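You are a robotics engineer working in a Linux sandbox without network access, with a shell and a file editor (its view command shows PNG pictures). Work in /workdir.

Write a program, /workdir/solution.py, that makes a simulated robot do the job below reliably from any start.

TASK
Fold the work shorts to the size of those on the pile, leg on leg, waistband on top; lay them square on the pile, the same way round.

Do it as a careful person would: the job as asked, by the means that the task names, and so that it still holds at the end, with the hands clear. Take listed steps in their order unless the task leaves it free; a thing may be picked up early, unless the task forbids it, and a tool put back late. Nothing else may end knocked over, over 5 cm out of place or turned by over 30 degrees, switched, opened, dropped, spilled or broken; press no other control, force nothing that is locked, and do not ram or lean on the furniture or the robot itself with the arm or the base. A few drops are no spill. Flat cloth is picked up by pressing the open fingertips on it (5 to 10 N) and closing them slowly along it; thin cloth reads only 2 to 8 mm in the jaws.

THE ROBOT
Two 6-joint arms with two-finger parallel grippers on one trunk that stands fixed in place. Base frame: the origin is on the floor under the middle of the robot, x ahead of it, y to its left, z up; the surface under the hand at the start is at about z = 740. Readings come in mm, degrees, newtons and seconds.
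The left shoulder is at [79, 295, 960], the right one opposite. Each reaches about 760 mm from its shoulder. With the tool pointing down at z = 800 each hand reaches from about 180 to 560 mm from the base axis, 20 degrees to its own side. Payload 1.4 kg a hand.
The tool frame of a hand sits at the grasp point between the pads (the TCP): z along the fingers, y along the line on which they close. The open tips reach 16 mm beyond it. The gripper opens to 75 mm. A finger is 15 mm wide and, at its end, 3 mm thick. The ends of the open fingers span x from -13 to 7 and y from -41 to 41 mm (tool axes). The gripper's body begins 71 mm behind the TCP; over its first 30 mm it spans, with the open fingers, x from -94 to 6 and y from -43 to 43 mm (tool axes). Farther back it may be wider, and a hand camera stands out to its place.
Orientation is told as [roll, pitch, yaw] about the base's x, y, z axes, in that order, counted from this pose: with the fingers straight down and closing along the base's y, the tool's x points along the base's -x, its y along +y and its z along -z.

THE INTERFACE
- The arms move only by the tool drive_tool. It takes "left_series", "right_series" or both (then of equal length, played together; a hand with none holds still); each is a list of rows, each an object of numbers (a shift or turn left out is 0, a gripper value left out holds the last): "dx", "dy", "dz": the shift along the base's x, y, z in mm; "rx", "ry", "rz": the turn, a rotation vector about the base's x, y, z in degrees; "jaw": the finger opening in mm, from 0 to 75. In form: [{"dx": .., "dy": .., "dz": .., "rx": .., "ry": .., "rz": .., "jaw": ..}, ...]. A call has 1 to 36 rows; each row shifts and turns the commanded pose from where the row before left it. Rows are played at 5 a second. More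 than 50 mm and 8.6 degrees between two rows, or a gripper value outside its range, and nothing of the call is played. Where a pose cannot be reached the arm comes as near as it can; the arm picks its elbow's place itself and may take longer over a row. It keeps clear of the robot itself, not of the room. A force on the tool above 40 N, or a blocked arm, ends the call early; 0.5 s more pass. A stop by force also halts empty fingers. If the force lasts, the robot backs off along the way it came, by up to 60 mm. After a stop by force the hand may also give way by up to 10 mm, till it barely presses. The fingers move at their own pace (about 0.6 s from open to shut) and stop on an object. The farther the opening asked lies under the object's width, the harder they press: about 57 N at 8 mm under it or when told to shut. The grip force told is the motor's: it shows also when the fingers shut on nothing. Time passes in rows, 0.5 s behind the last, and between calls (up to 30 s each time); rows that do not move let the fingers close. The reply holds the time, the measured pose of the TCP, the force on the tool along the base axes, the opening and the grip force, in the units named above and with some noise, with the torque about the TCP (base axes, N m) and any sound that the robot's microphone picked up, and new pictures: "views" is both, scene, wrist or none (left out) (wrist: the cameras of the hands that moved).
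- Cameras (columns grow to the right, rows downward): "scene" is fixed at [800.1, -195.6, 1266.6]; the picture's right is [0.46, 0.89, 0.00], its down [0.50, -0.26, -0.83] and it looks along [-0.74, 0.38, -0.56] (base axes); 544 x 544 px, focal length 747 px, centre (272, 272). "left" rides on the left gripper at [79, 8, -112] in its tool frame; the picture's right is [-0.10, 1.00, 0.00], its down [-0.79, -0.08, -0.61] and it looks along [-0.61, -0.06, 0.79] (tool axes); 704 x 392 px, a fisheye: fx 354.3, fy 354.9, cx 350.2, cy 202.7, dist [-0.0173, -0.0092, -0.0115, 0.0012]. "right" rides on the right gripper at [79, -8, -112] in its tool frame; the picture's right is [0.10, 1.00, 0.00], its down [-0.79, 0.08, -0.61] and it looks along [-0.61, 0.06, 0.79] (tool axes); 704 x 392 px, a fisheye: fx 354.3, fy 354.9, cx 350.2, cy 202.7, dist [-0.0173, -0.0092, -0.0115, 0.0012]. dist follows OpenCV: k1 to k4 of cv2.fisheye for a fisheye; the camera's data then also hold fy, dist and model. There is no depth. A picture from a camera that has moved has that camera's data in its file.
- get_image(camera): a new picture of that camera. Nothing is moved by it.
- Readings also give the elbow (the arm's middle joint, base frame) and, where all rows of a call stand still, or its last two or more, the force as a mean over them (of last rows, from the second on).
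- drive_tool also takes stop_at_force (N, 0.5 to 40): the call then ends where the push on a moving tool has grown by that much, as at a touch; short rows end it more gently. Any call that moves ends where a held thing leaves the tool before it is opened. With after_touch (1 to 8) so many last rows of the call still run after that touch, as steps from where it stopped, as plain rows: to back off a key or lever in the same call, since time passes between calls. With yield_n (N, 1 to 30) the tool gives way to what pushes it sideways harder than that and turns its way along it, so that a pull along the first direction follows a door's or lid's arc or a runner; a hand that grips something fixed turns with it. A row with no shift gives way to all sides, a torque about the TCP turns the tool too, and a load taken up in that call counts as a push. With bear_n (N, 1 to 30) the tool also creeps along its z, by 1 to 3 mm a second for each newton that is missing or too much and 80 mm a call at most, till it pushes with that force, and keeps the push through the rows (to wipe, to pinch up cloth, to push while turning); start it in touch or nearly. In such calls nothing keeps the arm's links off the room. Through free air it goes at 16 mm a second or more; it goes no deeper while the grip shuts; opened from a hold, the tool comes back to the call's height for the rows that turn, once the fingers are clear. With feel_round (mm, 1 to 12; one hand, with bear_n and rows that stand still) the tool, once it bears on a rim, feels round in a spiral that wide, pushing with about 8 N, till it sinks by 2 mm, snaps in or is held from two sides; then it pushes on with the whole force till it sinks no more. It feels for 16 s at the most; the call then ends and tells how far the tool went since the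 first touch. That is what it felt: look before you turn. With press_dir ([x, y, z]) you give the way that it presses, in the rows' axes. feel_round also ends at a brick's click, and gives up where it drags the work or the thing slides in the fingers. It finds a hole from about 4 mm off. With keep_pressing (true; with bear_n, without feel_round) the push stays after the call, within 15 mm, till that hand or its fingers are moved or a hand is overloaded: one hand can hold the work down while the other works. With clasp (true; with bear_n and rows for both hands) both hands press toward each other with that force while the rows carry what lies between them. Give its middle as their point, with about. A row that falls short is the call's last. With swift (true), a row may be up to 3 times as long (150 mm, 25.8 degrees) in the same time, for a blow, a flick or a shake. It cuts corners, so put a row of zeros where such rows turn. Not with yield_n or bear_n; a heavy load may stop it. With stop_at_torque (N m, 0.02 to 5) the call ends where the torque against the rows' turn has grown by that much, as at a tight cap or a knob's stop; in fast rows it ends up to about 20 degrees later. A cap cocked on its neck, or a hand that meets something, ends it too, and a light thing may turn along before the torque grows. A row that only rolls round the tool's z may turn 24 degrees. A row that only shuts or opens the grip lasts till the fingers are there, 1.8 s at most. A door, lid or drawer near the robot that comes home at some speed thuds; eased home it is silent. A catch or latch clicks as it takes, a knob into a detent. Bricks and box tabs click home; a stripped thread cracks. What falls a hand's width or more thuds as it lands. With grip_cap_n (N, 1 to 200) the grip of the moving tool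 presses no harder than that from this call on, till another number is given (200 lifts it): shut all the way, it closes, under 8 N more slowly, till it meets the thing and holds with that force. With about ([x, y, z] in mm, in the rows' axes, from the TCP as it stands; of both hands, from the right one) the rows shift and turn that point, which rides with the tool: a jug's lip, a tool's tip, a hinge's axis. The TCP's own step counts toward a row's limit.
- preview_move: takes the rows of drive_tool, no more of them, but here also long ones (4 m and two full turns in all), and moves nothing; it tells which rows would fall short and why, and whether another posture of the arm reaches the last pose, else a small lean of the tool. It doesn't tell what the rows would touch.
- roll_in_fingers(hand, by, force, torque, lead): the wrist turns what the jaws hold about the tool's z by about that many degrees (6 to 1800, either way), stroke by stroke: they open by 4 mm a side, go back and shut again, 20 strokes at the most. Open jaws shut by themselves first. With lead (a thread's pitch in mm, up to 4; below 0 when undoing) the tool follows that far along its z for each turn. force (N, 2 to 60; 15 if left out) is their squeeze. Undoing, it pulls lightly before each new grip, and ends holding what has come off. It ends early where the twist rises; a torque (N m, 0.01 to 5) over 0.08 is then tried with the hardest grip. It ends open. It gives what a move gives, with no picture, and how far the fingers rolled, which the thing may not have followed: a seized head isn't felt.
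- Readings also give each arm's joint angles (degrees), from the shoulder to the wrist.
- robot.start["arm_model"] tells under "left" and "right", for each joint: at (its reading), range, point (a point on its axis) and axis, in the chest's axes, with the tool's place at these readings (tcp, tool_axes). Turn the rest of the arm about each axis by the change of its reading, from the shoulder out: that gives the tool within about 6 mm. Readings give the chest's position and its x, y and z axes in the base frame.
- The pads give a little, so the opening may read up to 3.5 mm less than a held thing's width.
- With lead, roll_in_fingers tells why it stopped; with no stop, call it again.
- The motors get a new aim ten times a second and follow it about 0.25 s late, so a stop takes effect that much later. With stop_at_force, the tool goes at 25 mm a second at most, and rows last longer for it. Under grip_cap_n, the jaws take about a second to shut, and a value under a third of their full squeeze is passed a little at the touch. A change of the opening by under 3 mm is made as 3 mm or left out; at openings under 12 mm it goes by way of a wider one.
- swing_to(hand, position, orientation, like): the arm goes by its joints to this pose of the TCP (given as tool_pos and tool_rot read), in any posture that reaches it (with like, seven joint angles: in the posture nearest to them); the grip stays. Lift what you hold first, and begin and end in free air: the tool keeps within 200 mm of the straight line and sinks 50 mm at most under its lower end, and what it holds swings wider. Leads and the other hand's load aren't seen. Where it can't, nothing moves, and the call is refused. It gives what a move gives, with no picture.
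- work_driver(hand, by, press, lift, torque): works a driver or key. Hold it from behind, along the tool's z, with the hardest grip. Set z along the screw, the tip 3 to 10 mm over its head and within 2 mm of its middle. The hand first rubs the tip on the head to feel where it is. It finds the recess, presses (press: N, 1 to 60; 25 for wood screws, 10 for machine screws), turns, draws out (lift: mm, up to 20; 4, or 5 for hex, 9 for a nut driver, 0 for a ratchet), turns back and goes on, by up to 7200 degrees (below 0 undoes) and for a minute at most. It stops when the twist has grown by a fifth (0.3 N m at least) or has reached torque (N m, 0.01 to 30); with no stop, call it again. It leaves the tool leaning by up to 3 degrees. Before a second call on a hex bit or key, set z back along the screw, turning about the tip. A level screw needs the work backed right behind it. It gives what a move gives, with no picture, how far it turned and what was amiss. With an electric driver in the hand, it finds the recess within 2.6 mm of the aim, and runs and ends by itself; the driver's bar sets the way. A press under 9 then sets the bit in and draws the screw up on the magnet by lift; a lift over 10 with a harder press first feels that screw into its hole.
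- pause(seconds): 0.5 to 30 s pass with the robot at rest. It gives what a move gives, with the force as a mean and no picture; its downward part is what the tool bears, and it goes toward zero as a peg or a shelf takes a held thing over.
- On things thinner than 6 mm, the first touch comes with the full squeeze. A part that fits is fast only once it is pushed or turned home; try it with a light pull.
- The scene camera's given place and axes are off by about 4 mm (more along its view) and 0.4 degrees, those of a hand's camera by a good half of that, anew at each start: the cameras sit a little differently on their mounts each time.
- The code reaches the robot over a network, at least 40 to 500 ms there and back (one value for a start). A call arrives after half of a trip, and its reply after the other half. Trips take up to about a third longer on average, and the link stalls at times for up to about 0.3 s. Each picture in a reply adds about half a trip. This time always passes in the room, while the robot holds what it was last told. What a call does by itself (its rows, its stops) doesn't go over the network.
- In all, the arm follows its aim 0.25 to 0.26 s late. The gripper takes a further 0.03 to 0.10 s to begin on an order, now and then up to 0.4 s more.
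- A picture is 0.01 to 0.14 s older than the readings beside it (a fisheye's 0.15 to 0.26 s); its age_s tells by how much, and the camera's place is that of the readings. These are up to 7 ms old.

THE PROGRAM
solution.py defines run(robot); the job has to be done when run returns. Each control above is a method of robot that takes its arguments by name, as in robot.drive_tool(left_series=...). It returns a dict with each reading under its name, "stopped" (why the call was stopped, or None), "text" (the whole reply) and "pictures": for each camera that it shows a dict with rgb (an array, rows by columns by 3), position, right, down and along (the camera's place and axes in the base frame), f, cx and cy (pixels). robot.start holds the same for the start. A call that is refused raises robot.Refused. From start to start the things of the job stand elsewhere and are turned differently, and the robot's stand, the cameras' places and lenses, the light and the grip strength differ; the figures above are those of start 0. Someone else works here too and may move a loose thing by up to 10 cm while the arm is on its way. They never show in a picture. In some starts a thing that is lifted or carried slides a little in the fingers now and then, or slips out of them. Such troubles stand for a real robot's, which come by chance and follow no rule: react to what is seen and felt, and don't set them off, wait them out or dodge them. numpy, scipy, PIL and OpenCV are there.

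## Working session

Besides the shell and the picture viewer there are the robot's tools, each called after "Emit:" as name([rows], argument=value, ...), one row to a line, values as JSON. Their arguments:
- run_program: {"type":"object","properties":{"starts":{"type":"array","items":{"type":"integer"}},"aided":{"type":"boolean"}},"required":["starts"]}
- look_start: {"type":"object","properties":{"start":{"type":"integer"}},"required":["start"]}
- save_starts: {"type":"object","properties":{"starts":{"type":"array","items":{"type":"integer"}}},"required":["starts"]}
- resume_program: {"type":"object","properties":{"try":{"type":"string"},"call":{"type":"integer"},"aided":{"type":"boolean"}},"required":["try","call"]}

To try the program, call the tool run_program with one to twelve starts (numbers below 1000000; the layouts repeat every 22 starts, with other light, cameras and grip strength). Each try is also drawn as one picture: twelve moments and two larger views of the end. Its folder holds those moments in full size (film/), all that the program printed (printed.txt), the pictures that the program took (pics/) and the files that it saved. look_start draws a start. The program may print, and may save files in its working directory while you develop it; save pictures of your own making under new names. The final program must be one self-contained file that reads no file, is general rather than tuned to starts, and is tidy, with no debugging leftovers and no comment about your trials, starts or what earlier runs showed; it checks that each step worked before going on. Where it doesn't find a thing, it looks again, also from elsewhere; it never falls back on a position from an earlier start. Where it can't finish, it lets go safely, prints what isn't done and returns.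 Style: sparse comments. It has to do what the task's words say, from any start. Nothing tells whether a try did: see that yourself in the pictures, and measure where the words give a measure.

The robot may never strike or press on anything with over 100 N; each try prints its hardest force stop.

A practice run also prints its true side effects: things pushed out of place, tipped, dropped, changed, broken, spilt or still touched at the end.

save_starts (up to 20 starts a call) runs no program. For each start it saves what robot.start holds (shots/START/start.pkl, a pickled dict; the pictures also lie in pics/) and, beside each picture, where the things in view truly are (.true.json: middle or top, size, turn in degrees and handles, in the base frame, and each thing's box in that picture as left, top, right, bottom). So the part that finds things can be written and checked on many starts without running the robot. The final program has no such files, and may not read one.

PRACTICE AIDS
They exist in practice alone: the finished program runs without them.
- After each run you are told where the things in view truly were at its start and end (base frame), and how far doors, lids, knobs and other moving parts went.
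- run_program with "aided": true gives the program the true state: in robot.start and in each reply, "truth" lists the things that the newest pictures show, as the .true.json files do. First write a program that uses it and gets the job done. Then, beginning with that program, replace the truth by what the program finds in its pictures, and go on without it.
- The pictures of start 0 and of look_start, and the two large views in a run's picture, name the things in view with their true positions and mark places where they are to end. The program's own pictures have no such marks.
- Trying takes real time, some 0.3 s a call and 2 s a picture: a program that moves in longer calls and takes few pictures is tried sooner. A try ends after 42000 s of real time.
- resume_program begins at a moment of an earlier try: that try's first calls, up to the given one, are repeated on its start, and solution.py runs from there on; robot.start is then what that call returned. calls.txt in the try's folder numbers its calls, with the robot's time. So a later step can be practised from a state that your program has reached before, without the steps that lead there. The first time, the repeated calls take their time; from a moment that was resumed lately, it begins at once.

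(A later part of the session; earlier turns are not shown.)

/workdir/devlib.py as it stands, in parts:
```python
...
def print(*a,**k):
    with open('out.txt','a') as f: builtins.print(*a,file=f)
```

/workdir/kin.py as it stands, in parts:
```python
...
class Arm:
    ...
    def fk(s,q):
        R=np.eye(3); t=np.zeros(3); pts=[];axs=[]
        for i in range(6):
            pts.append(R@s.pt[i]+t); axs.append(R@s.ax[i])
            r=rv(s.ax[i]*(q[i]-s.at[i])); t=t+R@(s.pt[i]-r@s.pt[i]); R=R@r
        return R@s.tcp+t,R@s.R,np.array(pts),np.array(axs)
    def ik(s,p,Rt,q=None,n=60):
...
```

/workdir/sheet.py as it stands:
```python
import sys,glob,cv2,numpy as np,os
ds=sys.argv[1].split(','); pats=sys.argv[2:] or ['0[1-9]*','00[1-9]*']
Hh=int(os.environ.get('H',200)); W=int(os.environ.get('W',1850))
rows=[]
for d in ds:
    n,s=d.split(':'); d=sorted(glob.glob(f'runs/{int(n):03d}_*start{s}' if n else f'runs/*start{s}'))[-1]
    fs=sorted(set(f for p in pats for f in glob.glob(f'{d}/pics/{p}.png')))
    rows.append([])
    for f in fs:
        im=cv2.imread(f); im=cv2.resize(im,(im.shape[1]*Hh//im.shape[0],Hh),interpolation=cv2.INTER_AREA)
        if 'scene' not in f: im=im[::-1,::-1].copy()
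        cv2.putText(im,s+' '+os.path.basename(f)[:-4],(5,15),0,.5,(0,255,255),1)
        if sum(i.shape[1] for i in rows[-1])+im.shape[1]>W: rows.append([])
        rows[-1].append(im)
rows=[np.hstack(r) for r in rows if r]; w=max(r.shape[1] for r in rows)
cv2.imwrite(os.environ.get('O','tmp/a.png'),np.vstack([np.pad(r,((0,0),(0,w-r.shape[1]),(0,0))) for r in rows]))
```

Emit:
run_program(starts=[0,22,12,6], aided=true)

```text
start 0: the program ran to its end; ended at 25 s after 9 calls; force stops 0; side effects: none; picture: runs/006_start0/film.png
truly, at the start (base frame, mm): work shorts middle [428.0, 80.0, 743.0], its own corners (two of the hem, then the upper outer ends) [[190.0, 397.0, 747.0], [190.0, -237.0, 746.0], [670.0, -118.0, 747.0], [669.0, 275.0, 751.0]], the middle of its top edge [670.0, 80.0, 742.0], 100% lying open; folded work shorts middle [331.0, -448.0, 764.0], turned -99.0 degrees; folded work shorts middle [338.0, -442.0, 748.0], turned -102.0 degrees
truly, at the end (base frame, mm): work shorts middle [429.0, 92.0, 742.0], its own corners (two of the hem, then the upper outer ends) [[192.0, 405.0, 743.0], [197.0, -228.0, 744.0], [665.0, -108.0, 745.0], [670.0, 287.0, 749.0]], the middle of its top edge [668.0, 91.0, 742.0], 100% lying open; folded work shorts middle [331.0, -448.0, 764.0], turned -99.0 degrees; folded work shorts middle [338.0, -442.0, 748.0], turned -102.0 degrees

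start 22: the program ran to its end; ended at 28 s after 9 calls; force stops 0; side effects: none; picture: runs/006_start22/film.png
truly, at the start (base frame, mm): work shorts middle [428.0, 80.0, 743.0], its own corners (two of the hem, then the upper outer ends) [[190.0, 397.0, 747.0], [190.0, -237.0, 746.0], [670.0, -118.0, 747.0], [669.0, 275.0, 751.0]], the middle of its top edge [670.0, 80.0, 742.0], 100% lying open; folded work shorts middle [331.0, -448.0, 764.0], turned -99.0 degrees; folded work shorts middle [338.0, -442.0, 748.0], turned -102.0 degrees
truly, at the end (base frame, mm): work shorts middle [427.0, 88.0, 742.0], its own corners (two of the hem, then the upper outer ends) [[194.0, 409.0, 743.0], [193.0, -233.0, 745.0], [664.0, -114.0, 745.0], [668.0, 279.0, 750.0]], the middle of its top edge [667.0, 85.0, 742.0], 100% lying open; folded work shorts middle [331.0, -448.0, 764.0], turned -99.0 degrees; folded work shorts middle [338.0, -442.0, 748.0], turned -102.0 degrees

start 12: the program ran to its end; ended at 32 s after 9 calls; force stops 0; side effects: none; picture: runs/006_start12/film.png
truly, at the start (base frame, mm): work shorts middle [428.0, 80.0, 743.0], its own corners (two of the hem, then the upper outer ends) [[190.0, 397.0, 747.0], [190.0, -237.0, 746.0], [670.0, -118.0, 747.0], [669.0, 275.0, 751.0]], the middle of its top edge [670.0, 80.0, 742.0], 100% lying open; folded work shorts middle [361.0, -455.0, 764.0], turned -94.0 degrees; folded work shorts middle [367.0, -449.0, 748.0], turned -96.0 degrees
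truly, at the end (base frame, mm): work shorts middle [432.0, 227.0, 758.0], its own corners (two of the hem, then the upper outer ends) [[304.0, 135.0, 742.0], [377.0, 24.0, 742.0], [555.0, 120.0, 759.0], [590.0, 162.0, 750.0]], the middle of its top edge [417.0, 196.0, 748.0], 30% lying open; folded work shorts middle [361.0, -455.0, 764.0], turned -94.0 degrees; folded work shorts middle [367.0, -449.0, 748.0], turned -96.0 degrees

start 6: the program ran to its end; ended at 21 s after 7 calls; force stops 0; side effects: none; picture: runs/006_start6/film.png
truly, at the start (base frame, mm): work shorts middle [428.0, 80.0, 743.0], its own corners (two of the hem, then the upper outer ends) [[190.0, 397.0, 747.0], [190.0, -237.0, 746.0], [670.0, -118.0, 747.0], [669.0, 275.0, 751.0]], the middle of its top edge [670.0, 80.0, 742.0], 100% lying open; folded work shorts middle [320.0, -429.0, 764.0], turned -90.0 degrees; folded work shorts middle [326.0, -423.0, 748.0], turned -93.0 degrees
truly, at the end (base frame, mm): work shorts middle [536.0, 41.0, 747.0], its own corners (two of the hem, then the upper outer ends) [[150.0, 141.0, 744.0], [799.0, -180.0, 742.0], [768.0, -55.0, 744.0], [577.0, 291.0, 749.0]], the middle of its top edge [682.0, 125.0, 742.0], 73% lying open; folded work shorts middle [320.0, -429.0, 764.0], turned -90.0 degrees; folded work shorts middle [326.0, -423.0, 748.0], turned -93.0 degrees
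```

```bash
cd /workdir; for s in 0 22 12 6; do grep -e real runs/006_start$s/out.txt | tail -1; grep '!!' runs/006_start$s/out.txt; done; python3 sheet.py :0,:22
```

```text
go t 24.5 real 90  
go t 27.2 real 99  
go t 32.4 real 243  
go t 20.4 real 136  
    !! right hand out of reach, approached as far as the arm can: row 13 (row 13: joint 6 at its end (1 is at the shoulder); short by 8.0 mm and 4.0 degrees)
    !! right hand out of reach, approached as far as the arm can: row 1 (row 1: joint 6 at its end (1 is at the shoulder); short by 8.0 mm and 2.0 degrees)
    !! right hand out of reach, approached as far as the arm can: row 1 (row 1: joint 6 at its end (1 is at the shoulder); short by 10.0 mm and 2.0 degrees)
```

View /workdir/tmp/a.png

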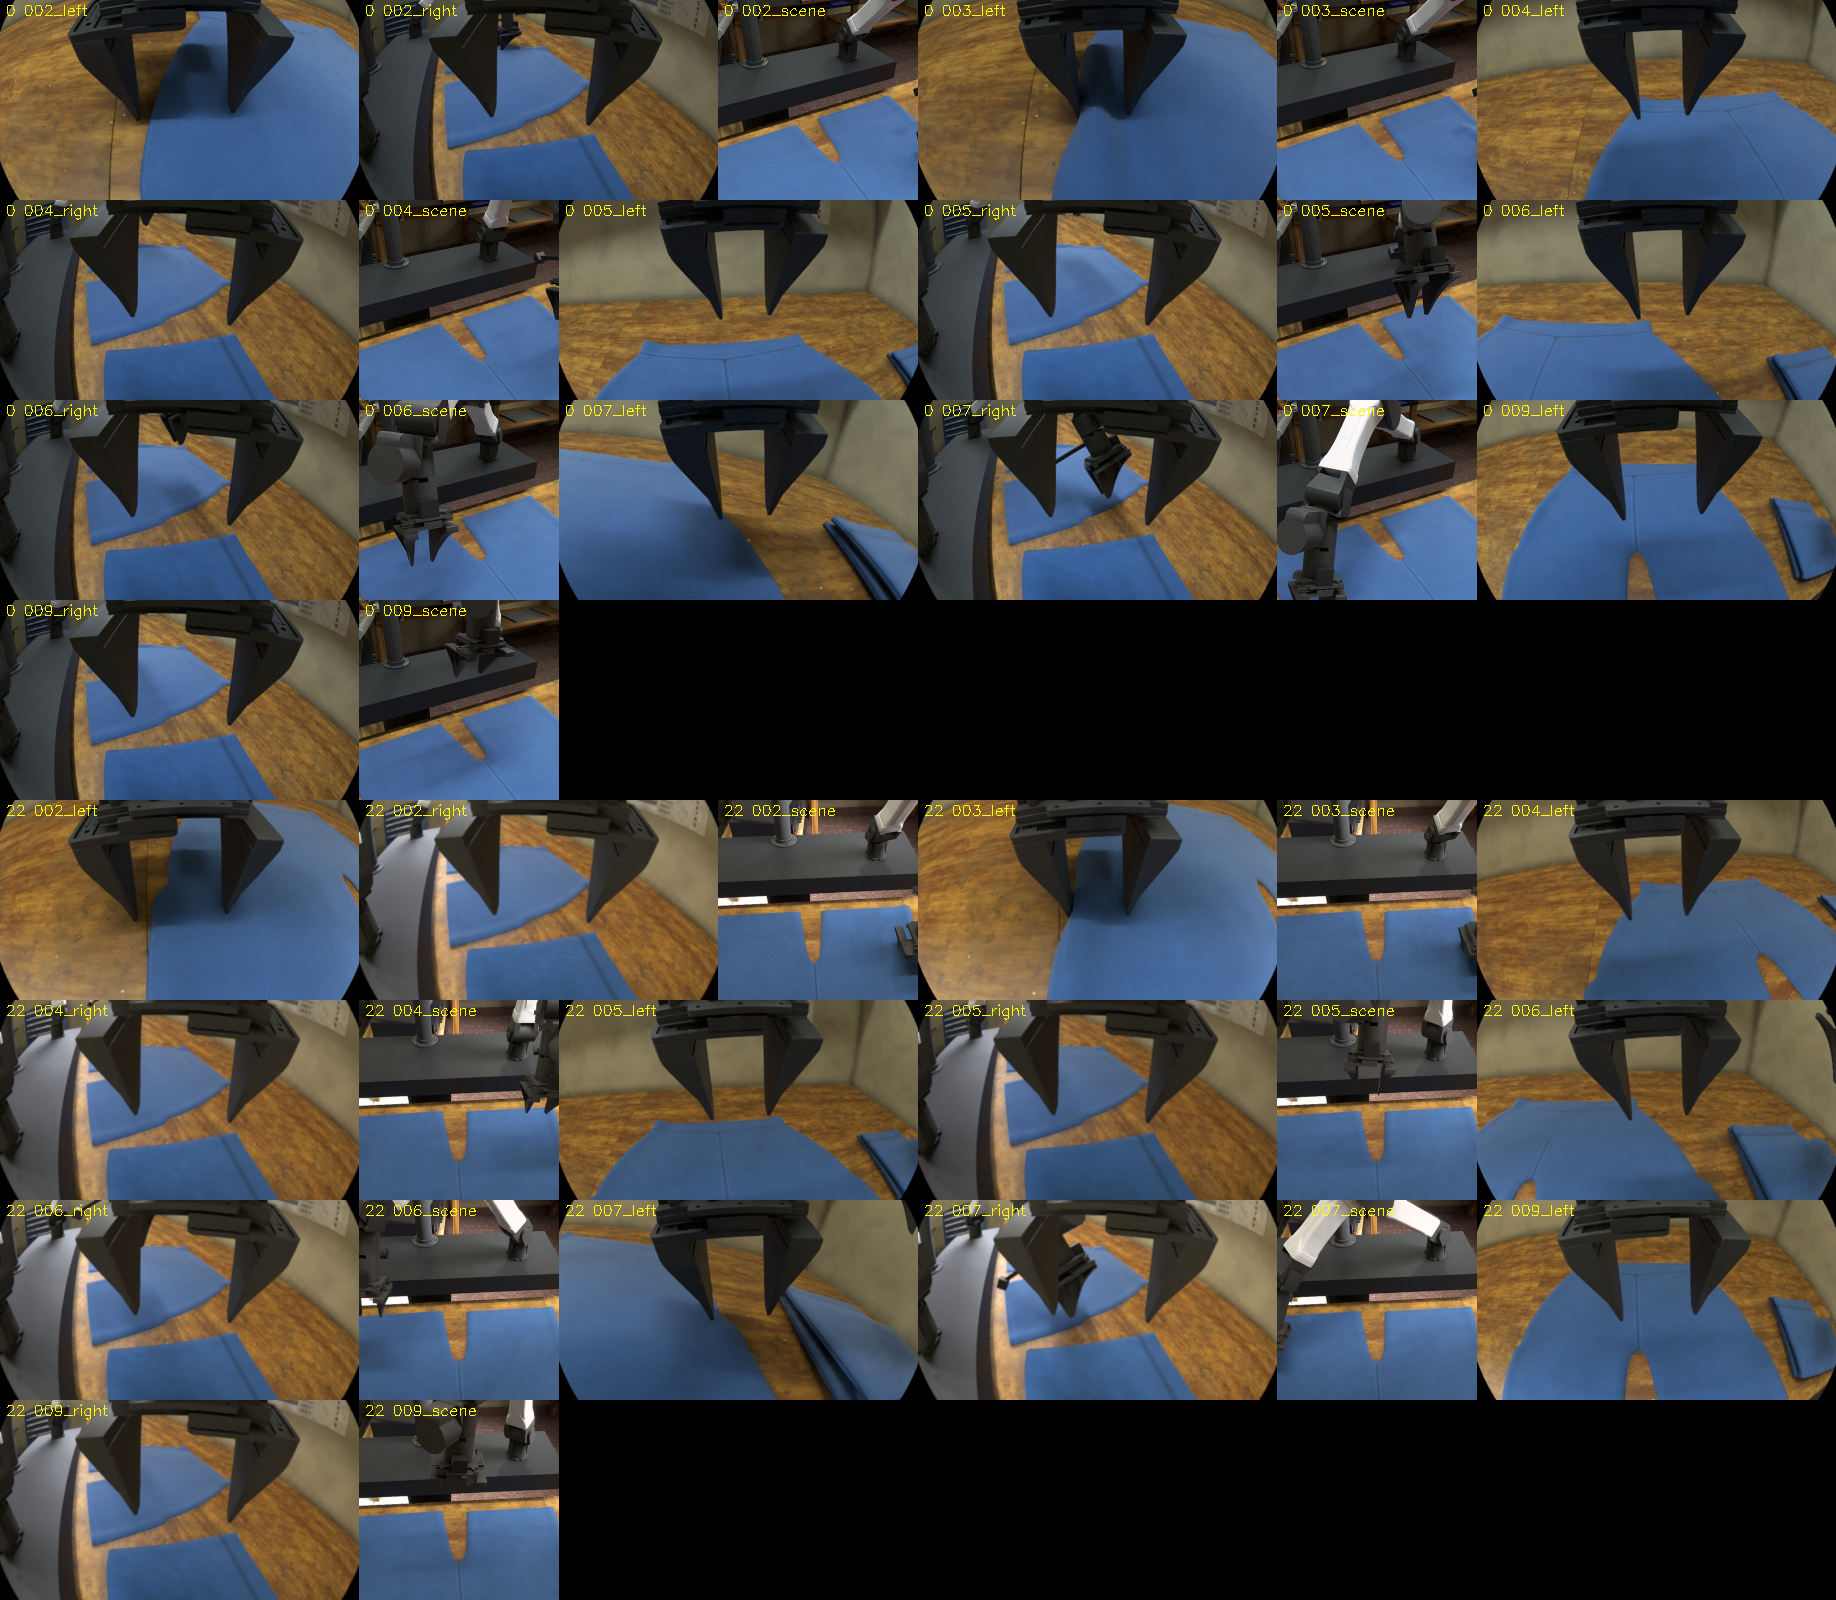

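```bash
cd /workdir; for s in 0 22 12; do sed -n 5,11p runs/006_start$s/out.txt | grep -v '^    r'; done; cat runs/006_start6/out.txt | sed -n 5,24p; python3 sheet.py :12,:6 '*[3-9]_right' '*[3-9]_scene' '009_left' '007_left'
```

```text
go t 5.9 real 16  
    l [453.5, 326.9, 756.5] [-0.2, -0.5, 0.2] F[-3.3, -0.1, 11.9] w74.9 g0.1 cmd[450. 328. 725.] 
   T [[190, 397, 746], [190, -237, 746], [670, -118, 746], [669, 275, 750]] neck [670  80 742] top 758.0 open 1.0
pinch t 9.0 real 58 stopped in row 6 (left hand): the held thing left the tool; the commanded pose is now the  
    l [455.1, 322.9, 756.7] [-1.6, -0.9, 0.2] F[0.1, -0.4, 3.1] w36.4 g0.7 cmd[455.1 322.9 756.7]
   T [[195, 405, 742], [197, -228, 745], [665, -108, 745], [670, 287, 750]] neck [668  91 742] top 761.0 open 1.0
go t 6.0 real 16  
    l [341.7, 356.2, 756.8] [-0.4, 0.1, 0.3] F[-3.9, 0.4, 26.1] w74.8 g0.1 cmd[340. 358. 725.] 
   T [[190, 397, 746], [190, -237, 746], [670, -118, 746], [669, 275, 750]] neck [670  80 742] top 758.0 open 1.0
pinch t 9.0 real 58 stopped in row 5 (left hand): the held thing left the tool; the commanded pose is now the  
    l [343.5, 352.4, 757.1] [-1.7, -0.1, 0.5] F[0.5, -0.5, 3.6] w44.5 g0.0 cmd[343.5 352.4 757.1]
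   T [[196, 409, 742], [193, -233, 745], [664, -114, 745], [668, 279, 750]] neck [667  85 742] top 757.0 open 1.0
go t 5.5 real 17  
    l [420.8, 78.4, 756.8] [-0.8, -1.0, -0.1] F[-2.4, 2.3, 10.6] w74.9 g0.1 cmd[415.  80. 725.] 
   T [[190, 397, 746], [190, -237, 746], [670, -119, 746], [669, 275, 750]] neck [670  80 742] top 758.0 open 1.0
pinch t 14.7 real 140  
    l [422.4, 72.6, 756.6] [-2.1, -1.2, -0.1] F[-0.4, 1.3, 11.7] w6.5 g5.6 cmd[415.  80. 725.]
   T [[202, 375, 753], [199, -213, 744], [656, -114, 745], [654, 266, 753]] neck [664  81 742] top 764.0 open 0.93
    !! right hand out of reach, approached as far as the arm can: row 13 (row 13: joint 6 at its end (1 is at the shoulder); short by 8.0 mm and 4.0 degrees)
go t 4.5 real 4  
    l [451.8, 248.7, 825.2] [0.6, 0.6, 0.0] F[-7.3, 0.6, 1.0] w75.0 g0.1 cmd[451.8 248.7 825.2] 
    r [258.3, -21.1, 846.6] [0.9, 0.3, -69.1] F[0.5, -1.2, 1.6] w75.0 g0.0 cmd[258.3 -21.1 846.6]
    !! right hand out of reach, approached as far as the arm can: row 1 (row 1: joint 6 at its end (1 is at the shoulder); short by 8.0 mm and 2.0 degrees)
   T [[190, 397, 747], [190, -237, 746], [670, -118, 747], [669, 275, 751]] neck [670  80 742] top 758.0 open 1.0
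go t 6.0 real 6  
    l [455.1, 252.1, 809.4] [0.6, 1.1, 0.7] F[-5.5, -0.6, 0.7] w75.0 g0.1 cmd[455.1 252.1 809.4] 
    r [259.1, -23.2, 835.2] [0.4, 0.2, -69.5] F[-0.7, -1.2, 1.7] w75.0 g0.0 cmd[259.1 -23.2 835.2]
    !! right hand out of reach, approached as far as the arm can: row 1 (row 1: joint 6 at its end (1 is at the shoulder); short by 10.0 mm and 2.0 degrees)
   T [[190, 397, 747], [190, -237, 746], [670, -118, 747], [669, 275, 751]] neck [670  80 742] top 758.0 open 1.0
go t 9.9 real 33  
    l [471.8, 280.4, 759.1] [-4.7, -7.0, 43.4] F[4.6, 0.8, 16.4] w74.8 g0.1 cmd[429.4 278.  730. ] 
    r [431.9, -53.2, 757.7] [1.2, 4.8, -46.0] F[-6.8, 0.3, 11.1] w75.0 g0.0 cmd[445.  -74.1 730. ]
   T [[190, 382, 746], [340, -258, 743], [670, -115, 746], [669, 279, 750]] neck [670  84 742] top 779.0 open 0.9
go t 12.5 real 71  
    l [460.8, 263.9, 761.5] [-9.8, -8.4, 67.5] F[3.4, 4.7, 16.0] w74.8 g0.0 cmd[397.4 246.7 730. ] 
    r [518.2, -60.2, 764.0] [12.0, -4.6, -24.7] F[-8.3, -2.2, 13.0] w75.0 g0.1 cmd[546.5 -72.7 730. ]
   T [[178, 331, 745], [527, -276, 743], [699, -100, 745], [654, 292, 750]] neck [681  98 742] top 788.0 open 0.81
go t 15.0 real 108  
```

View /workdir/tmp/a.png

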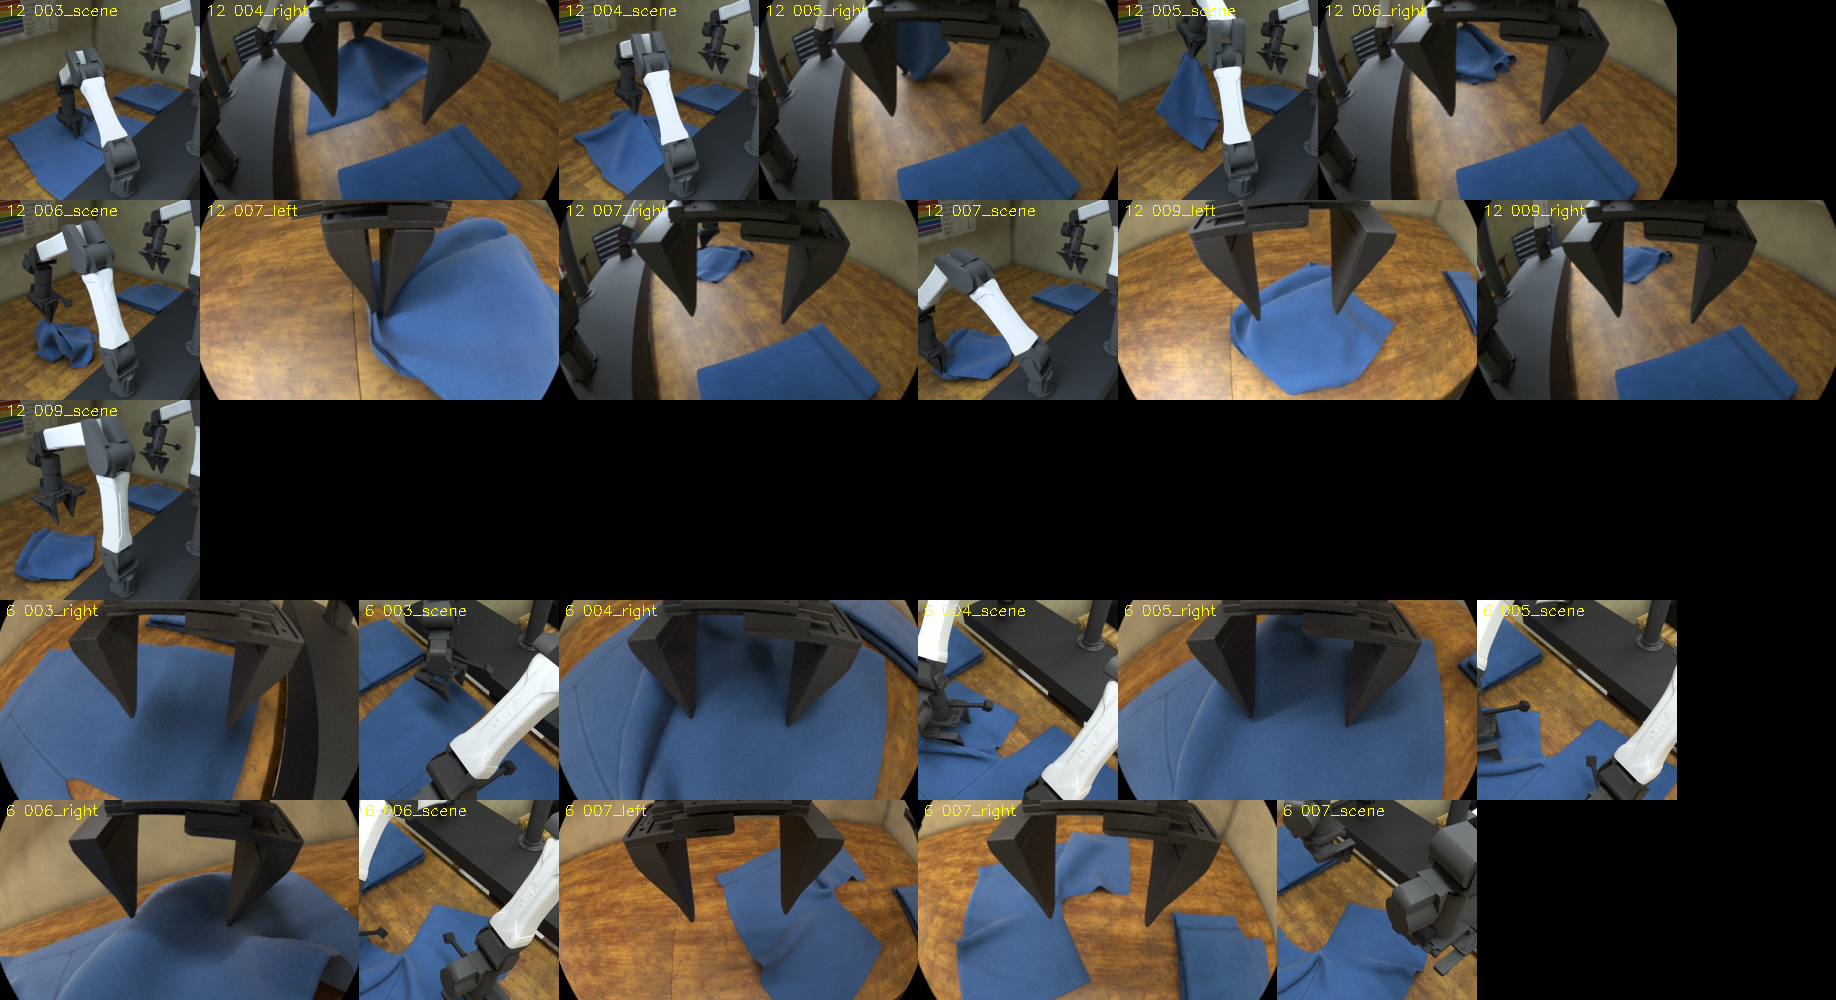

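```bash
cd /workdir; which gcc g++ cc; cat > t4.py <<'E'
import pickle,glob
from kin import *
np.set_printoptions(precision=2,suppress=True,linewidth=200)
d=pickle.load(open('shots/0/start.pkl','rb'))
A={h:Arm(d['arm_model'][h]) for h in ('left','right')}
X=[];Y=[]
for f in sorted(glob.glob('runs/00[56]*/log.pkl')):
    for r in pickle.load(open(f,'rb')):
        for h in A:
            if not r['exact'][h]: continue
            q=np.array(r[h+'_joint angles'])[Arm.J]
            x,R,pts,axs=A[h].fk(q)
            qc,e=A[h].ik(*r['cmd'][h],q)
            J=np.vstack([np.cross(axs,x-pts).T/1000,axs.T])
            tau=J.T@np.r_[r[h+'_contact_force'],r[h+'_ft_torque']]
            X.append(q-qc);Y.append(tau)
            if abs(tau).max()>1.3: print(f[5:15],h[0],x-r[h+'_tool_pos'],q-qc,tau,r[h+'_contact_force'])
X=np.array(X);Y=np.array(Y)
for j in range(6):
    k=(X[:,j]@Y[:,j])/(X[:,j]@X[:,j]); print(j,k*57.3,np.std(Y[:,j]-k*X[:,j]),np.std(Y[:,j]),np.percentile(abs(X[:,j]),[50,75,90]))
E
python3 t4.py
```

```text
005_start0 l [-0.19  0.13  0.17] [ 0.31 -1.73  1.99 -3.12  1.88  1.85] [0.84 0.97 1.78 1.29 0.08 0.17] [-5.5, -3.5, 0.1]
005_start0 l [-0.1  -0.02  0.19] [-0.51 -2.28 -0.84  2.22  0.91 -0.29] [-1.19 -2.55 -1.12  0.48 -0.02  0.06] [-0.2, 3.2, 6.4]
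005_start0 l [0.09 0.35 0.06] [-2.71 -2.18 -2.27  1.36  2.15 -0.92] [-4.32 -5.27 -3.91 -0.76  0.67 -0.23] [3.6, 11.7, 10.2]
006_start0 l [-0.08 -0.26 -0.15] [ 0.49 -1.39  1.2   0.4   0.71  0.79] [ 0.32  0.88  2.24  1.65 -0.14  0.11] [-6.6, -1.4, 0.5]
006_start0 r [-0.01 -0.11 -0.2 ] [ 0.05 -0.56  1.01 -0.7   0.59  0.77] [ 0.37  0.58  1.51  0.81 -0.21  0.19] [-2.4, 2.8, -2.4]
006_start0 l [ 0.01 -0.06 -0.19] [ 0.09 -3.8  -1.12  4.44 -0.19  0.29] [-0.06 -3.77 -0.8   1.31 -0.24  0.02] [-3.3, -0.1, 11.9]
006_start0 r [-0.11  0.09 -0.19] [ 0.05 -0.57  1.01 -0.61  0.49  0.38] [ 0.45  0.67  1.68  0.87 -0.26  0.21] [-2.5, 3.2, -2.8]
006_start1 l [-0.28 -0.04  0.11] [-0.28 -1.52  1.51  0.32 -0.2  -0.67] [ 0.18  0.87  2.06  1.58 -0.02 -0.18] [-5.5, 3.0, 0.4]
006_start1 r [ 0.13  0.06 -0.15] [ 0.85 -0.88  1.32 -1.52  1.69  3.98] [ 0.23  0.43  1.4   0.84 -0.18  0.21] [-2.8, 2.4, -1.8]
006_start1 l [-0.08  0.01  0.03] [-0.28 -3.77 -1.    3.57 -0.3  -0.28] [-0.29 -3.66 -0.9   1.09 -0.25 -0.1 ] [-2.4, 2.3, 10.6]
006_start1 r [-0.03 -0.01 -0.33] [ 0.55 -0.76  1.2  -0.7   0.99  0.87] [-0.04  0.58  1.62  0.91  0.04  0.23] [-3.4, 1.6, -2.4]
006_start1 l [-0.25 -0.04 -0.17] [-0.08 -3.57 -1.3   2.87 -1.3  -0.17] [-0.4  -4.54 -1.88  0.61 -0.15 -0.02] [-0.4, 1.3, 11.7]
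006_start1 r [-0.03 -0.01 -0.33] [ 0.55 -0.76  1.2  -0.7   0.99  0.87] [ 0.37  0.6   1.78  1.05 -0.18  0.22] [-3.3, 3.1, -2.4]
006_start1 r [-0.03 -0.01 -0.33] [ 0.55 -0.76  1.2  -0.7   0.99  0.87] [ 0.48  0.46  1.53  0.96 -0.3   0.25] [-2.7, 3.5, -1.8]
006_start1 l [-0.27 -0.17 -0.15] [-0.36  0.32  2.4  -1.29 -2.12 -0.27] [-0.52  1.61  1.4   0.66  0.02 -0.1 ] [-0.4, 1.9, -4.7]
006_start1 r [-0.03 -0.01 -0.33] [ 0.55 -0.76  1.2  -0.7   0.99  0.87] [ 0.13  0.5   1.53  0.92 -0.04  0.21] [-3.2, 2.1, -2.0]
006_start1 r [-0.03 -0.01 -0.33] [ 0.55 -0.76  1.2  -0.7   0.99  0.87] [ 0.23  0.79  2.15  1.2  -0.13  0.29] [-4.0, 3.0, -3.2]
006_start1 l [-0.02  0.01  0.04] [ 0.44 -1.18  1.3  -0.02 -0.5   1.14] [ 0.41  0.72  2.28  1.64 -0.21  0.2 ] [-6.2, -2.7, 1.4]
006_start1 r [-0.03 -0.01 -0.33] [ 0.55 -0.76  1.2  -0.7   0.99  0.87] [ 0.3   0.46  1.34  0.75 -0.13  0.16] [-2.4, 2.4, -2.0]
006_start1 l [0.6  0.36 0.29] [ 0.34 -1.08  0.8  -0.02 -0.49  0.54] [ 0.44  0.55  1.78  1.32 -0.25  0.11] [-4.8, -2.3, 1.2]
006_start1 r [ 0.08  0.09 -0.06] [ 0.45 -0.77  1.1  -0.5   0.69  0.48] [ 0.28  0.45  1.69  1.08 -0.09  0.17] [-3.8, 2.7, -1.9]
006_start1 r [ 0.08  0.09 -0.06] [ 0.45 -0.77  1.1  -0.5   0.69  0.48] [ 0.25  0.57  1.36  0.7  -0.1   0.11] [-2.2, 1.9, -2.3]
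006_start2 r [-0.    0.51 -0.22] [ 0.15 -0.88  1.52 -1.42  1.19  3.28] [ 0.12  0.43  1.49  0.95 -0.09  0.21] [-3.3, 2.1, -1.7]
006_start2 l [ 0.33  0.51 -0.01] [ 0.04 -5.23 -1.23  6.57 -0.39  0.35] [-0.35 -6.32 -1.79  1.95  0.1   0.01] [-3.9, 0.4, 26.1]
006_start2 r [ 0.04 -0.14 -0.26] [-0.15 -0.57  1.11 -0.51  0.49  0.18] [ 0.47  0.54  1.74  1.08 -0.25  0.22] [-3.2, 3.5, -2.1]
0 59.280456146181486 0.37612194805567695 0.6708863390437548 [0.34 0.45 0.55]
1 46.038301895956685 1.0394315101742586 1.5683455848146777 [0.67 1.08 2.14]
2 48.24120433577454 0.7833268052597283 1.2348875326998854 [1.1  1.2  1.32]
3 4.5538413146686665 0.6540128629694303 0.658851632576125 [0.7  1.07 2.08]
4 -0.08962461976700185 0.1493262539723532 0.14897823083918224 [0.69 0.91 1.28]
5 3.994586975309531 0.09658954334874079 0.10997160850394773 [0.67 0.87 1.22]which: no gcc in (/usr/local/sbin:/usr/local/bin:/usr/sbin:/usr/bin:/sbin:/bin)
which: no g++ in (/usr/local/sbin:/usr/local/bin:/usr/sbin:/usr/bin:/sbin:/bin)
which: no cc in (/usr/local/sbin:/usr/local/bin:/usr/sbin:/usr/bin:/sbin:/bin)
```

```bash
cd /workdir; mkdir -p src; cat > src/a_head.py <<'E'
"""Folds the work shorts leg on leg, then across, and lays them on the pile."""
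import cv2
import numpy as np
from scipy import ndimage
from scipy.optimize import least_squares
from scipy.spatial import cKDTree
from scipy.spatial.transform import Rotation

HANDS = ("left", "right")
TABLE = 740.0
TIP = 16.0
DOWN = np.diag([-1.0, 1.0, -1.0])
UP = np.array([0.0, 0.0, 1.0])


class Trouble(Exception):
    pass


def turn(vector):
    return cv2.Rodrigues(np.radians(np.asarray(vector, float)))[0]


def turn_vector(matrix):
    return np.degrees(Rotation.from_matrix(matrix).as_rotvec())


def aim(yaw=0.0, lean=0.0, roll=0.0):
    """Tool axes: fingers leaning out toward yaw; the tips stay level unless rolled."""
    return turn([0, 0, yaw]) @ turn([roll, 0, 0]) @ turn([0, -lean, 0]) @ DOWN


def spin(angle):
    return turn([0, 0, angle])[:2, :2]


def heading(vector):
    return np.degrees(np.arctan2(vector[1], vector[0]))


def wrap(angle):
    return (angle + 180) % 360 - 180


E
cat > src/b_arm.py <<'E'
class Arm:
    """Kinematics of one arm; poses are those of the point between the fingertips."""

    JOINTS = [0, 1, 3, 4, 5, 6]
    STIFFNESS = np.radians([80.0, 80.0, 80.0, 10.0, 10.0, 10.0])
    DEAD_BAND = np.array([0.4, 0.7, 1.05, 0.65, 0.65, 0.65])

    def __init__(self, hand, start):
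        model = start["arm_model"][hand]
        origin, axes = np.array(start["chest position"]), np.array(start["chest axes"])
        self.hand = hand
        self.zero = np.array(model["at"])[self.JOINTS]
        self.limits = np.array(model["range"])[self.JOINTS].T
        self.points = origin + np.array(model["point"])[self.JOINTS] @ axes
        self.axes = np.array(model["axis"])[self.JOINTS] @ axes
        self.axes /= np.linalg.norm(self.axes, axis=1, keepdims=True)
        self.tool = Rotation.from_matrix((np.array(model["tool_axes"]) @ axes).T).as_matrix()
        self.tip = origin + np.array(model["tcp"]) @ axes + TIP * self.tool[:, 2]
        self.base = self.points[0, :2]
        self.offsets = np.zeros(6)
        self.read(start)
        self.reset()

    def read(self, reply):
        self.q = np.array(reply[self.hand + "_joint angles"])[self.JOINTS]
        axes = Rotation.from_euler("xyz", reply[self.hand + "_tool_rot"], degrees=True).as_matrix() @ DOWN
        self.reading = reply[self.hand + "_tool_pos"] + TIP * axes[:, 2], axes
        self.width = reply[self.hand + "_width"]

    def reset(self):
        self.goal, self.command, self.lead = self.q.copy(), self.q.copy(), np.zeros(6)
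        self.push = np.zeros(3)

    def chain(self, q):
        rot, shift, points, axes = np.eye(3), np.zeros(3), [], []
        for point, axis, angle in zip(self.points, self.axes, q - self.zero):
            points.append(rot @ point + shift)
            axes.append(rot @ axis)
            step = turn(axis * angle)
            shift = shift + rot @ (point - step @ point)
            rot = rot @ step
        tip, axes = rot @ self.tip + shift, np.array(axes)
        return tip, rot @ self.tool, np.vstack([np.cross(axes, tip - points).T, axes.T])

    def true_chain(self, q):
        return self.chain(q + self.offsets)

    def pose(self):
        return self.true_chain(self.q)[:2]

    def aimed(self):
        return self.true_chain(self.goal)[:2]

    def solve(self, place, axes, q=None):
        q = (self.goal if q is None else q).copy()
        scale = np.array([1, 1, 1, 200, 200, 200.0])
        for _ in range(50):
            tip, rot, jac = self.true_chain(q)
            miss = np.r_[place - tip, np.radians(turn_vector(axes @ rot.T))] * scale
            if np.linalg.norm(miss) < 0.1:
                break
            jac = jac * scale[:, None]
            step = np.degrees(jac.T @ np.linalg.solve(jac @ jac.T + 100 * np.eye(6), miss))
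            q = np.clip(q + step * min(1, 15 / np.abs(step).max()), self.limits[0] + 2, self.limits[1] - 2)
        return q, np.linalg.norm(miss)

    def row_to(self, q, push):
        """The row that takes the joints to q, led through their friction and pushing with a force."""
        self.lead = np.clip(self.lead + 3 * (q - self.goal), -self.DEAD_BAND, self.DEAD_BAND)
        command = q + self.lead + self.chain(q)[2][:3].T @ push / 1000 / self.STIFFNESS
        (p0, r0, _), (p1, r1, _) = self.chain(self.command), self.chain(command)
        self.goal, self.command, self.push = q, command, push
        return np.r_[p1 - TIP * r1[:, 2] - p0 + TIP * r0[:, 2], turn_vector(r1 @ r0.T)]


class Body:
    def __init__(self, robot):
        self.robot = robot
        self.arms = {hand: Arm(hand, robot.start) for hand in HANDS}
        self.reply = robot.start

    def drive(self, series, **options):
        self.reply = self.robot.drive_tool(**{hand + "_series": rows for hand, rows in series.items()}, **options)
        for arm in self.arms.values():
            arm.read(self.reply)
        done = not self.reply["stopped"] and "out of reach" not in self.reply["text"]
        if not done:
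            for hand in series:
                self.arms[hand].reset()
        return done

    def play(self, paths, push=None, jaw=None, views="none", rest=0):
        """Plays joint paths of equal length; tells whether they ran to their end."""
        count = len(next(iter(paths.values())))
        steps = {}
        for hand, path in paths.items():
            arm = self.arms[hand]
            forces = np.linspace(arm.push, (push or {}).get(hand, arm.push), count + 1)[1:]
            steps[hand] = np.array([arm.row_to(q, force) for q, force in zip(path, forces)])
        sizes = [np.maximum(np.linalg.norm(s[:, :3], axis=1) / 49, np.linalg.norm(s[:, 3:], axis=1) / 8.5)
                 for s in steps.values()]
        parts = np.maximum(np.ceil(np.max(sizes, axis=0)), 1).astype(int)
        series = {}
        for hand, rows in steps.items():
            rows = np.vstack([np.repeat(rows / parts[:, None], parts, axis=0), np.zeros((rest, 6))])
            series[hand] = [dict(zip(("dx", "dy", "dz", "rx", "ry", "rz"), row)) for row in rows.tolist()]
            if jaw and hand in jaw:
                series[hand][0]["jaw"] = jaw[hand]
        total = parts.sum() + rest
        return all(self.drive({hand: rows[i:i + 36] for hand, rows in series.items()},
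                              views=views if i + 36 >= total else "none") for i in range(0, total, 36))

    def move(self, *stages, step=25.0, **options):
        """Straight moves through stages, each a dict of hand: (place, axes)."""
        hands = [hand for hand in HANDS if any(hand in stage for stage in stages)]
        paths = {hand: [self.arms[hand].goal] for hand in hands}
        last = {hand: self.arms[hand].aimed() for hand in hands}
        for stage in stages:
            goal = {**last, **stage}
            legs = {h: (goal[h][0] - last[h][0], turn_vector(goal[h][1] @ last[h][1].T)) for h in hands}
            count = int(max(max(np.linalg.norm(d) / step, np.linalg.norm(r) / 6.5) for d, r in legs.values())) + 1
            for hand, (shift, rotation) in legs.items():
                for s in np.arange(1, count + 1) / count:
                    place, axes = last[hand][0] + s * shift, turn(s * rotation) @ last[hand][1]
                    paths[hand].append(self.arms[hand].solve(place, axes, paths[hand][-1])[0])
                last[hand] = place, axes
        return self.play({hand: path[1:] for hand, path in paths.items()}, **options)

    def swing(self, goals, **options):
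        """A move by the joints, for free air."""
        ends = {hand: self.arms[hand].solve(np.array(place, float), axes)[0] for hand, (place, axes) in goals.items()}
        count = 1
        for hand, end in ends.items():
            arm = self.arms[hand]
            poses = [arm.chain(q) for q in np.linspace(arm.goal, end, 5)]
            for a, b in zip(poses, poses[1:]):
                size = max(np.linalg.norm(b[0] - a[0]) / 42, np.linalg.norm(turn_vector(b[1] @ a[1].T)) / 7.5)
                count = max(count, int(4 * size) + 1)
        return self.play({h: np.linspace(self.arms[h].goal, end, count + 1)[1:] for h, end in ends.items()}, **options)

    def jaws(self, widths, **options):
        return self.drive({hand: [{"jaw": float(w)} for w in series] for hand, series in widths.items()}, **options)


E
cat > src/dev.py <<'E'
import time, pickle, os, re, builtins
np.set_printoptions(precision=1,suppress=True,linewidth=200)
def print(*a,**k):
    with open('out.txt','a') as f: builtins.print(*a,file=f)
def which(): return int(re.search(r'start(\d+)',os.getcwd())[1])
DEV=dict(n=0,t0=time.time(),log=[],truth=None,pile=None,call=0)
def dev_keep(r,body=None):
    if r.get('pictures'):
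        pickle.dump(dict(body.reply if body else {},**r),open(f"rep{DEV['call']:03d}.pkl",'wb'))
    for t in r.get('truth') or []:
        if t.get('name')=='work shorts': DEV['truth']=t; print('   T',np.int32(t['own_corners']).tolist(),'neck',np.int32(t['neck']),'top',t['top_z'],'open',t['lies_open'])
        elif t['centre'][2]>756: DEV['pile']=t
_drive=Body.drive; _init=Body.__init__
def dev_init(s,robot):
    _init(s,robot); dev_keep(robot.start)
def dev_drive(s,series,**o):
    st={h:(s.arms[h].goal.copy(),s.arms[h].command.copy(),s.arms[h].push.copy()) for h in HANDS}
    ok=_drive(s,series,**o); r=s.reply; DEV['call']+=1
    print(f"#{DEV['call']} t {r['t']} real {time.time()-DEV['t0']:.0f} rows {len(next(iter(series.values())))}",(r['stopped'] or '')[:150])
    for h in series:
        a=s.arms[h]; p,R=a.pose(); g,G,_=a.true_chain(st[h][0])
        print(f"    {h[0]} {p} err{p-g}{turn_vector(R@G.T)} F{r[h+'_contact_force']} w{r[h+'_width']} g{r[h+'_finger_force']}")
    for l in r['text'].split('\n'):
        if 'reach' in l or 'sound' in l or 'heard' in l: print('    !!',l[:220])
    DEV['log'].append(dict({k:v for k,v in r.items() if k!='pictures'},st=st,series=series,o=o)); pickle.dump(DEV['log'],open('log.pkl','wb'))
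    dev_keep(r)
    return ok
Body.drive=dev_drive; Body.__init__=dev_init
E
cat > exp.py <<'E'
def run(robot):
    b=Body(robot)
    L=[((300,420,960),(0,0,0)),((420,480,900),(40,10,0)),((300,520,880),(90,0,0)),((450,420,860),(-60,0,0)),((600,400,900),(0,25,0)),((620,300,800),(0,30,0)),((550,200,930),(-20,20,0)),((300,450,790),(0,0,0)),((280,380,930),(0,-10,20)),((330,400,950),(0,0,-20)),((500,450,1000),(20,25,0)),((400,250,940),(-70,0,-15)),((620,0,830),(-25,40,0)),((330,-130,950),(-60,15,0)),((330,-280,880),(-70,40,0)),((350,-100,850),(-90,15,0)),((300,420,960),(0,0,0))]
    Rr=[((300,-440,960),(0,0,0)),((420,-480,900),(-40,10,0)),((300,-520,900),(-90,0,0)),((480,-420,860),(60,0,0)),((600,-400,900),(0,25,0)),((620,-300,800),(0,30,0)),((550,-200,930),(20,20,0)),((280,280,850),(60,35,0)),((330,100,950),(60,15,0)),((620,0,830),(25,40,0)),((500,-450,1000),(-20,25,0)),((400,-250,940),(70,0,15)),((280,-400,930),(0,-10,-20)),((330,-500,950),(0,0,20)),((400,-600,900),(-30,0,0)),((520,-450,800),(0,5,0)),((300,-440,960),(0,0,0))]
    for l,r in zip(L,Rr):
        g={'left':(np.array(l[0],float),aim(*l[1])),'right':(np.array(r[0],float),aim(*r[1]))}
        print([b.arms[h].solve(*g[h])[1] for h in HANDS])
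        b.swing(g,views='both' if l is L[4] or l is L[0] else 'wrist',rest=2)
E
cat src/a_head.py src/b_arm.py src/dev.py exp.py > solution.py
```

```text
(no output)
```

Emit:
run_program(starts=[0,2,9,11], aided=true)

```text
start 0: the program ran to its end; ended at 53 s after 17 calls; force stops 0; side effects: none; picture: runs/007_start0/film.png
truly, at the start (base frame, mm): work shorts middle [428.0, 80.0, 743.0], its own corners (two of the hem, then the upper outer ends) [[190.0, 397.0, 747.0], [190.0, -237.0, 746.0], [670.0, -118.0, 747.0], [669.0, 275.0, 751.0]], the middle of its top edge [670.0, 80.0, 742.0], 100% lying open; folded work shorts middle [331.0, -448.0, 764.0], turned -99.0 degrees; folded work shorts middle [338.0, -442.0, 748.0], turned -102.0 degrees
truly, at the end (base frame, mm): work shorts middle [428.0, 80.0, 743.0], its own corners (two of the hem, then the upper outer ends) [[190.0, 397.0, 747.0], [190.0, -237.0, 746.0], [670.0, -118.0, 747.0], [669.0, 275.0, 751.0]], the middle of its top edge [670.0, 80.0, 742.0], 100% lying open; folded work shorts middle [331.0, -448.0, 764.0], turned -99.0 degrees; folded work shorts middle [338.0, -442.0, 748.0], turned -102.0 degrees

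start 2: the program ran to its end; ended at 58 s after 17 calls; force stops 1, the hardest at 108 N; side effects: none; picture: runs/007_start2/film.png
truly, at the start (base frame, mm): work shorts middle [428.0, -20.0, 743.0], its own corners (two of the hem, then the upper outer ends) [[190.0, 297.0, 747.0], [190.0, -337.0, 746.0], [670.0, -218.0, 747.0], [669.0, 175.0, 751.0]], the middle of its top edge [670.0, -20.0, 742.0], 100% lying open; folded work shorts middle [338.0, -514.0, 764.0], turned -86.0 degrees; folded work shorts middle [343.0, -507.0, 748.0], turned -88.0 degrees
truly, at the end (base frame, mm): work shorts middle [428.0, -19.0, 742.0], its own corners (two of the hem, then the upper outer ends) [[190.0, 298.0, 745.0], [195.0, -335.0, 742.0], [669.0, -219.0, 746.0], [669.0, 175.0, 750.0]], the middle of its top edge [670.0, -20.0, 742.0], 100% lying open; folded work shorts middle [338.0, -514.0, 764.0], turned -86.0 degrees; folded work shorts middle [343.0, -507.0, 748.0], turned -88.0 degrees

start 9: the program ran to its end; ended at 59 s after 17 calls; force stops 1, the hardest at 71 N; side effects: none; picture: runs/007_start9/film.png
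truly, at the start (base frame, mm): work shorts middle [478.0, -70.0, 743.0], its own corners (two of the hem, then the upper outer ends) [[240.0, 247.0, 747.0], [240.0, -387.0, 746.0], [720.0, -268.0, 747.0], [719.0, 125.0, 751.0]], the middle of its top edge [720.0, -70.0, 742.0], 100% lying open; folded work shorts middle [437.0, -601.0, 764.0], turned -93.0 degrees; folded work shorts middle [443.0, -596.0, 748.0], turned -96.0 degrees
truly, at the end (base frame, mm): work shorts middle [478.0, -69.0, 742.0], its own corners (two of the hem, then the upper outer ends) [[240.0, 248.0, 745.0], [240.0, -383.0, 745.0], [719.0, -269.0, 746.0], [719.0, 125.0, 750.0]], the middle of its top edge [720.0, -70.0, 742.0], 100% lying open; folded work shorts middle [437.0, -601.0, 764.0], turned -93.0 degrees; folded work shorts middle [443.0, -596.0, 748.0], turned -96.0 degrees

start 11: the program ran to its end; ended at 56 s after 17 calls; force stops 1, the hardest at 61 N; side effects: none; picture: runs/007_start11/film.png
truly, at the start (base frame, mm): work shorts middle [428.0, -70.0, 743.0], its own corners (two of the hem, then the upper outer ends) [[190.0, 247.0, 747.0], [190.0, -387.0, 746.0], [670.0, -268.0, 747.0], [669.0, 125.0, 751.0]], the middle of its top edge [670.0, -70.0, 742.0], 100% lying open; folded work shorts middle [457.0, -582.0, 764.0], turned -79.0 degrees; folded work shorts middle [462.0, -575.0, 748.0], turned -82.0 degrees
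truly, at the end (base frame, mm): work shorts middle [439.0, -46.0, 744.0], its own corners (two of the hem, then the upper outer ends) [[190.0, 244.0, 744.0], [196.0, -251.0, 751.0], [663.0, -267.0, 745.0], [671.0, 127.0, 750.0]], the middle of its top edge [671.0, -68.0, 742.0], 92% lying open; folded work shorts middle [457.0, -582.0, 764.0], turned -79.0 degrees; folded work shorts middle [462.0, -575.0, 748.0], turned -82.0 degrees
```

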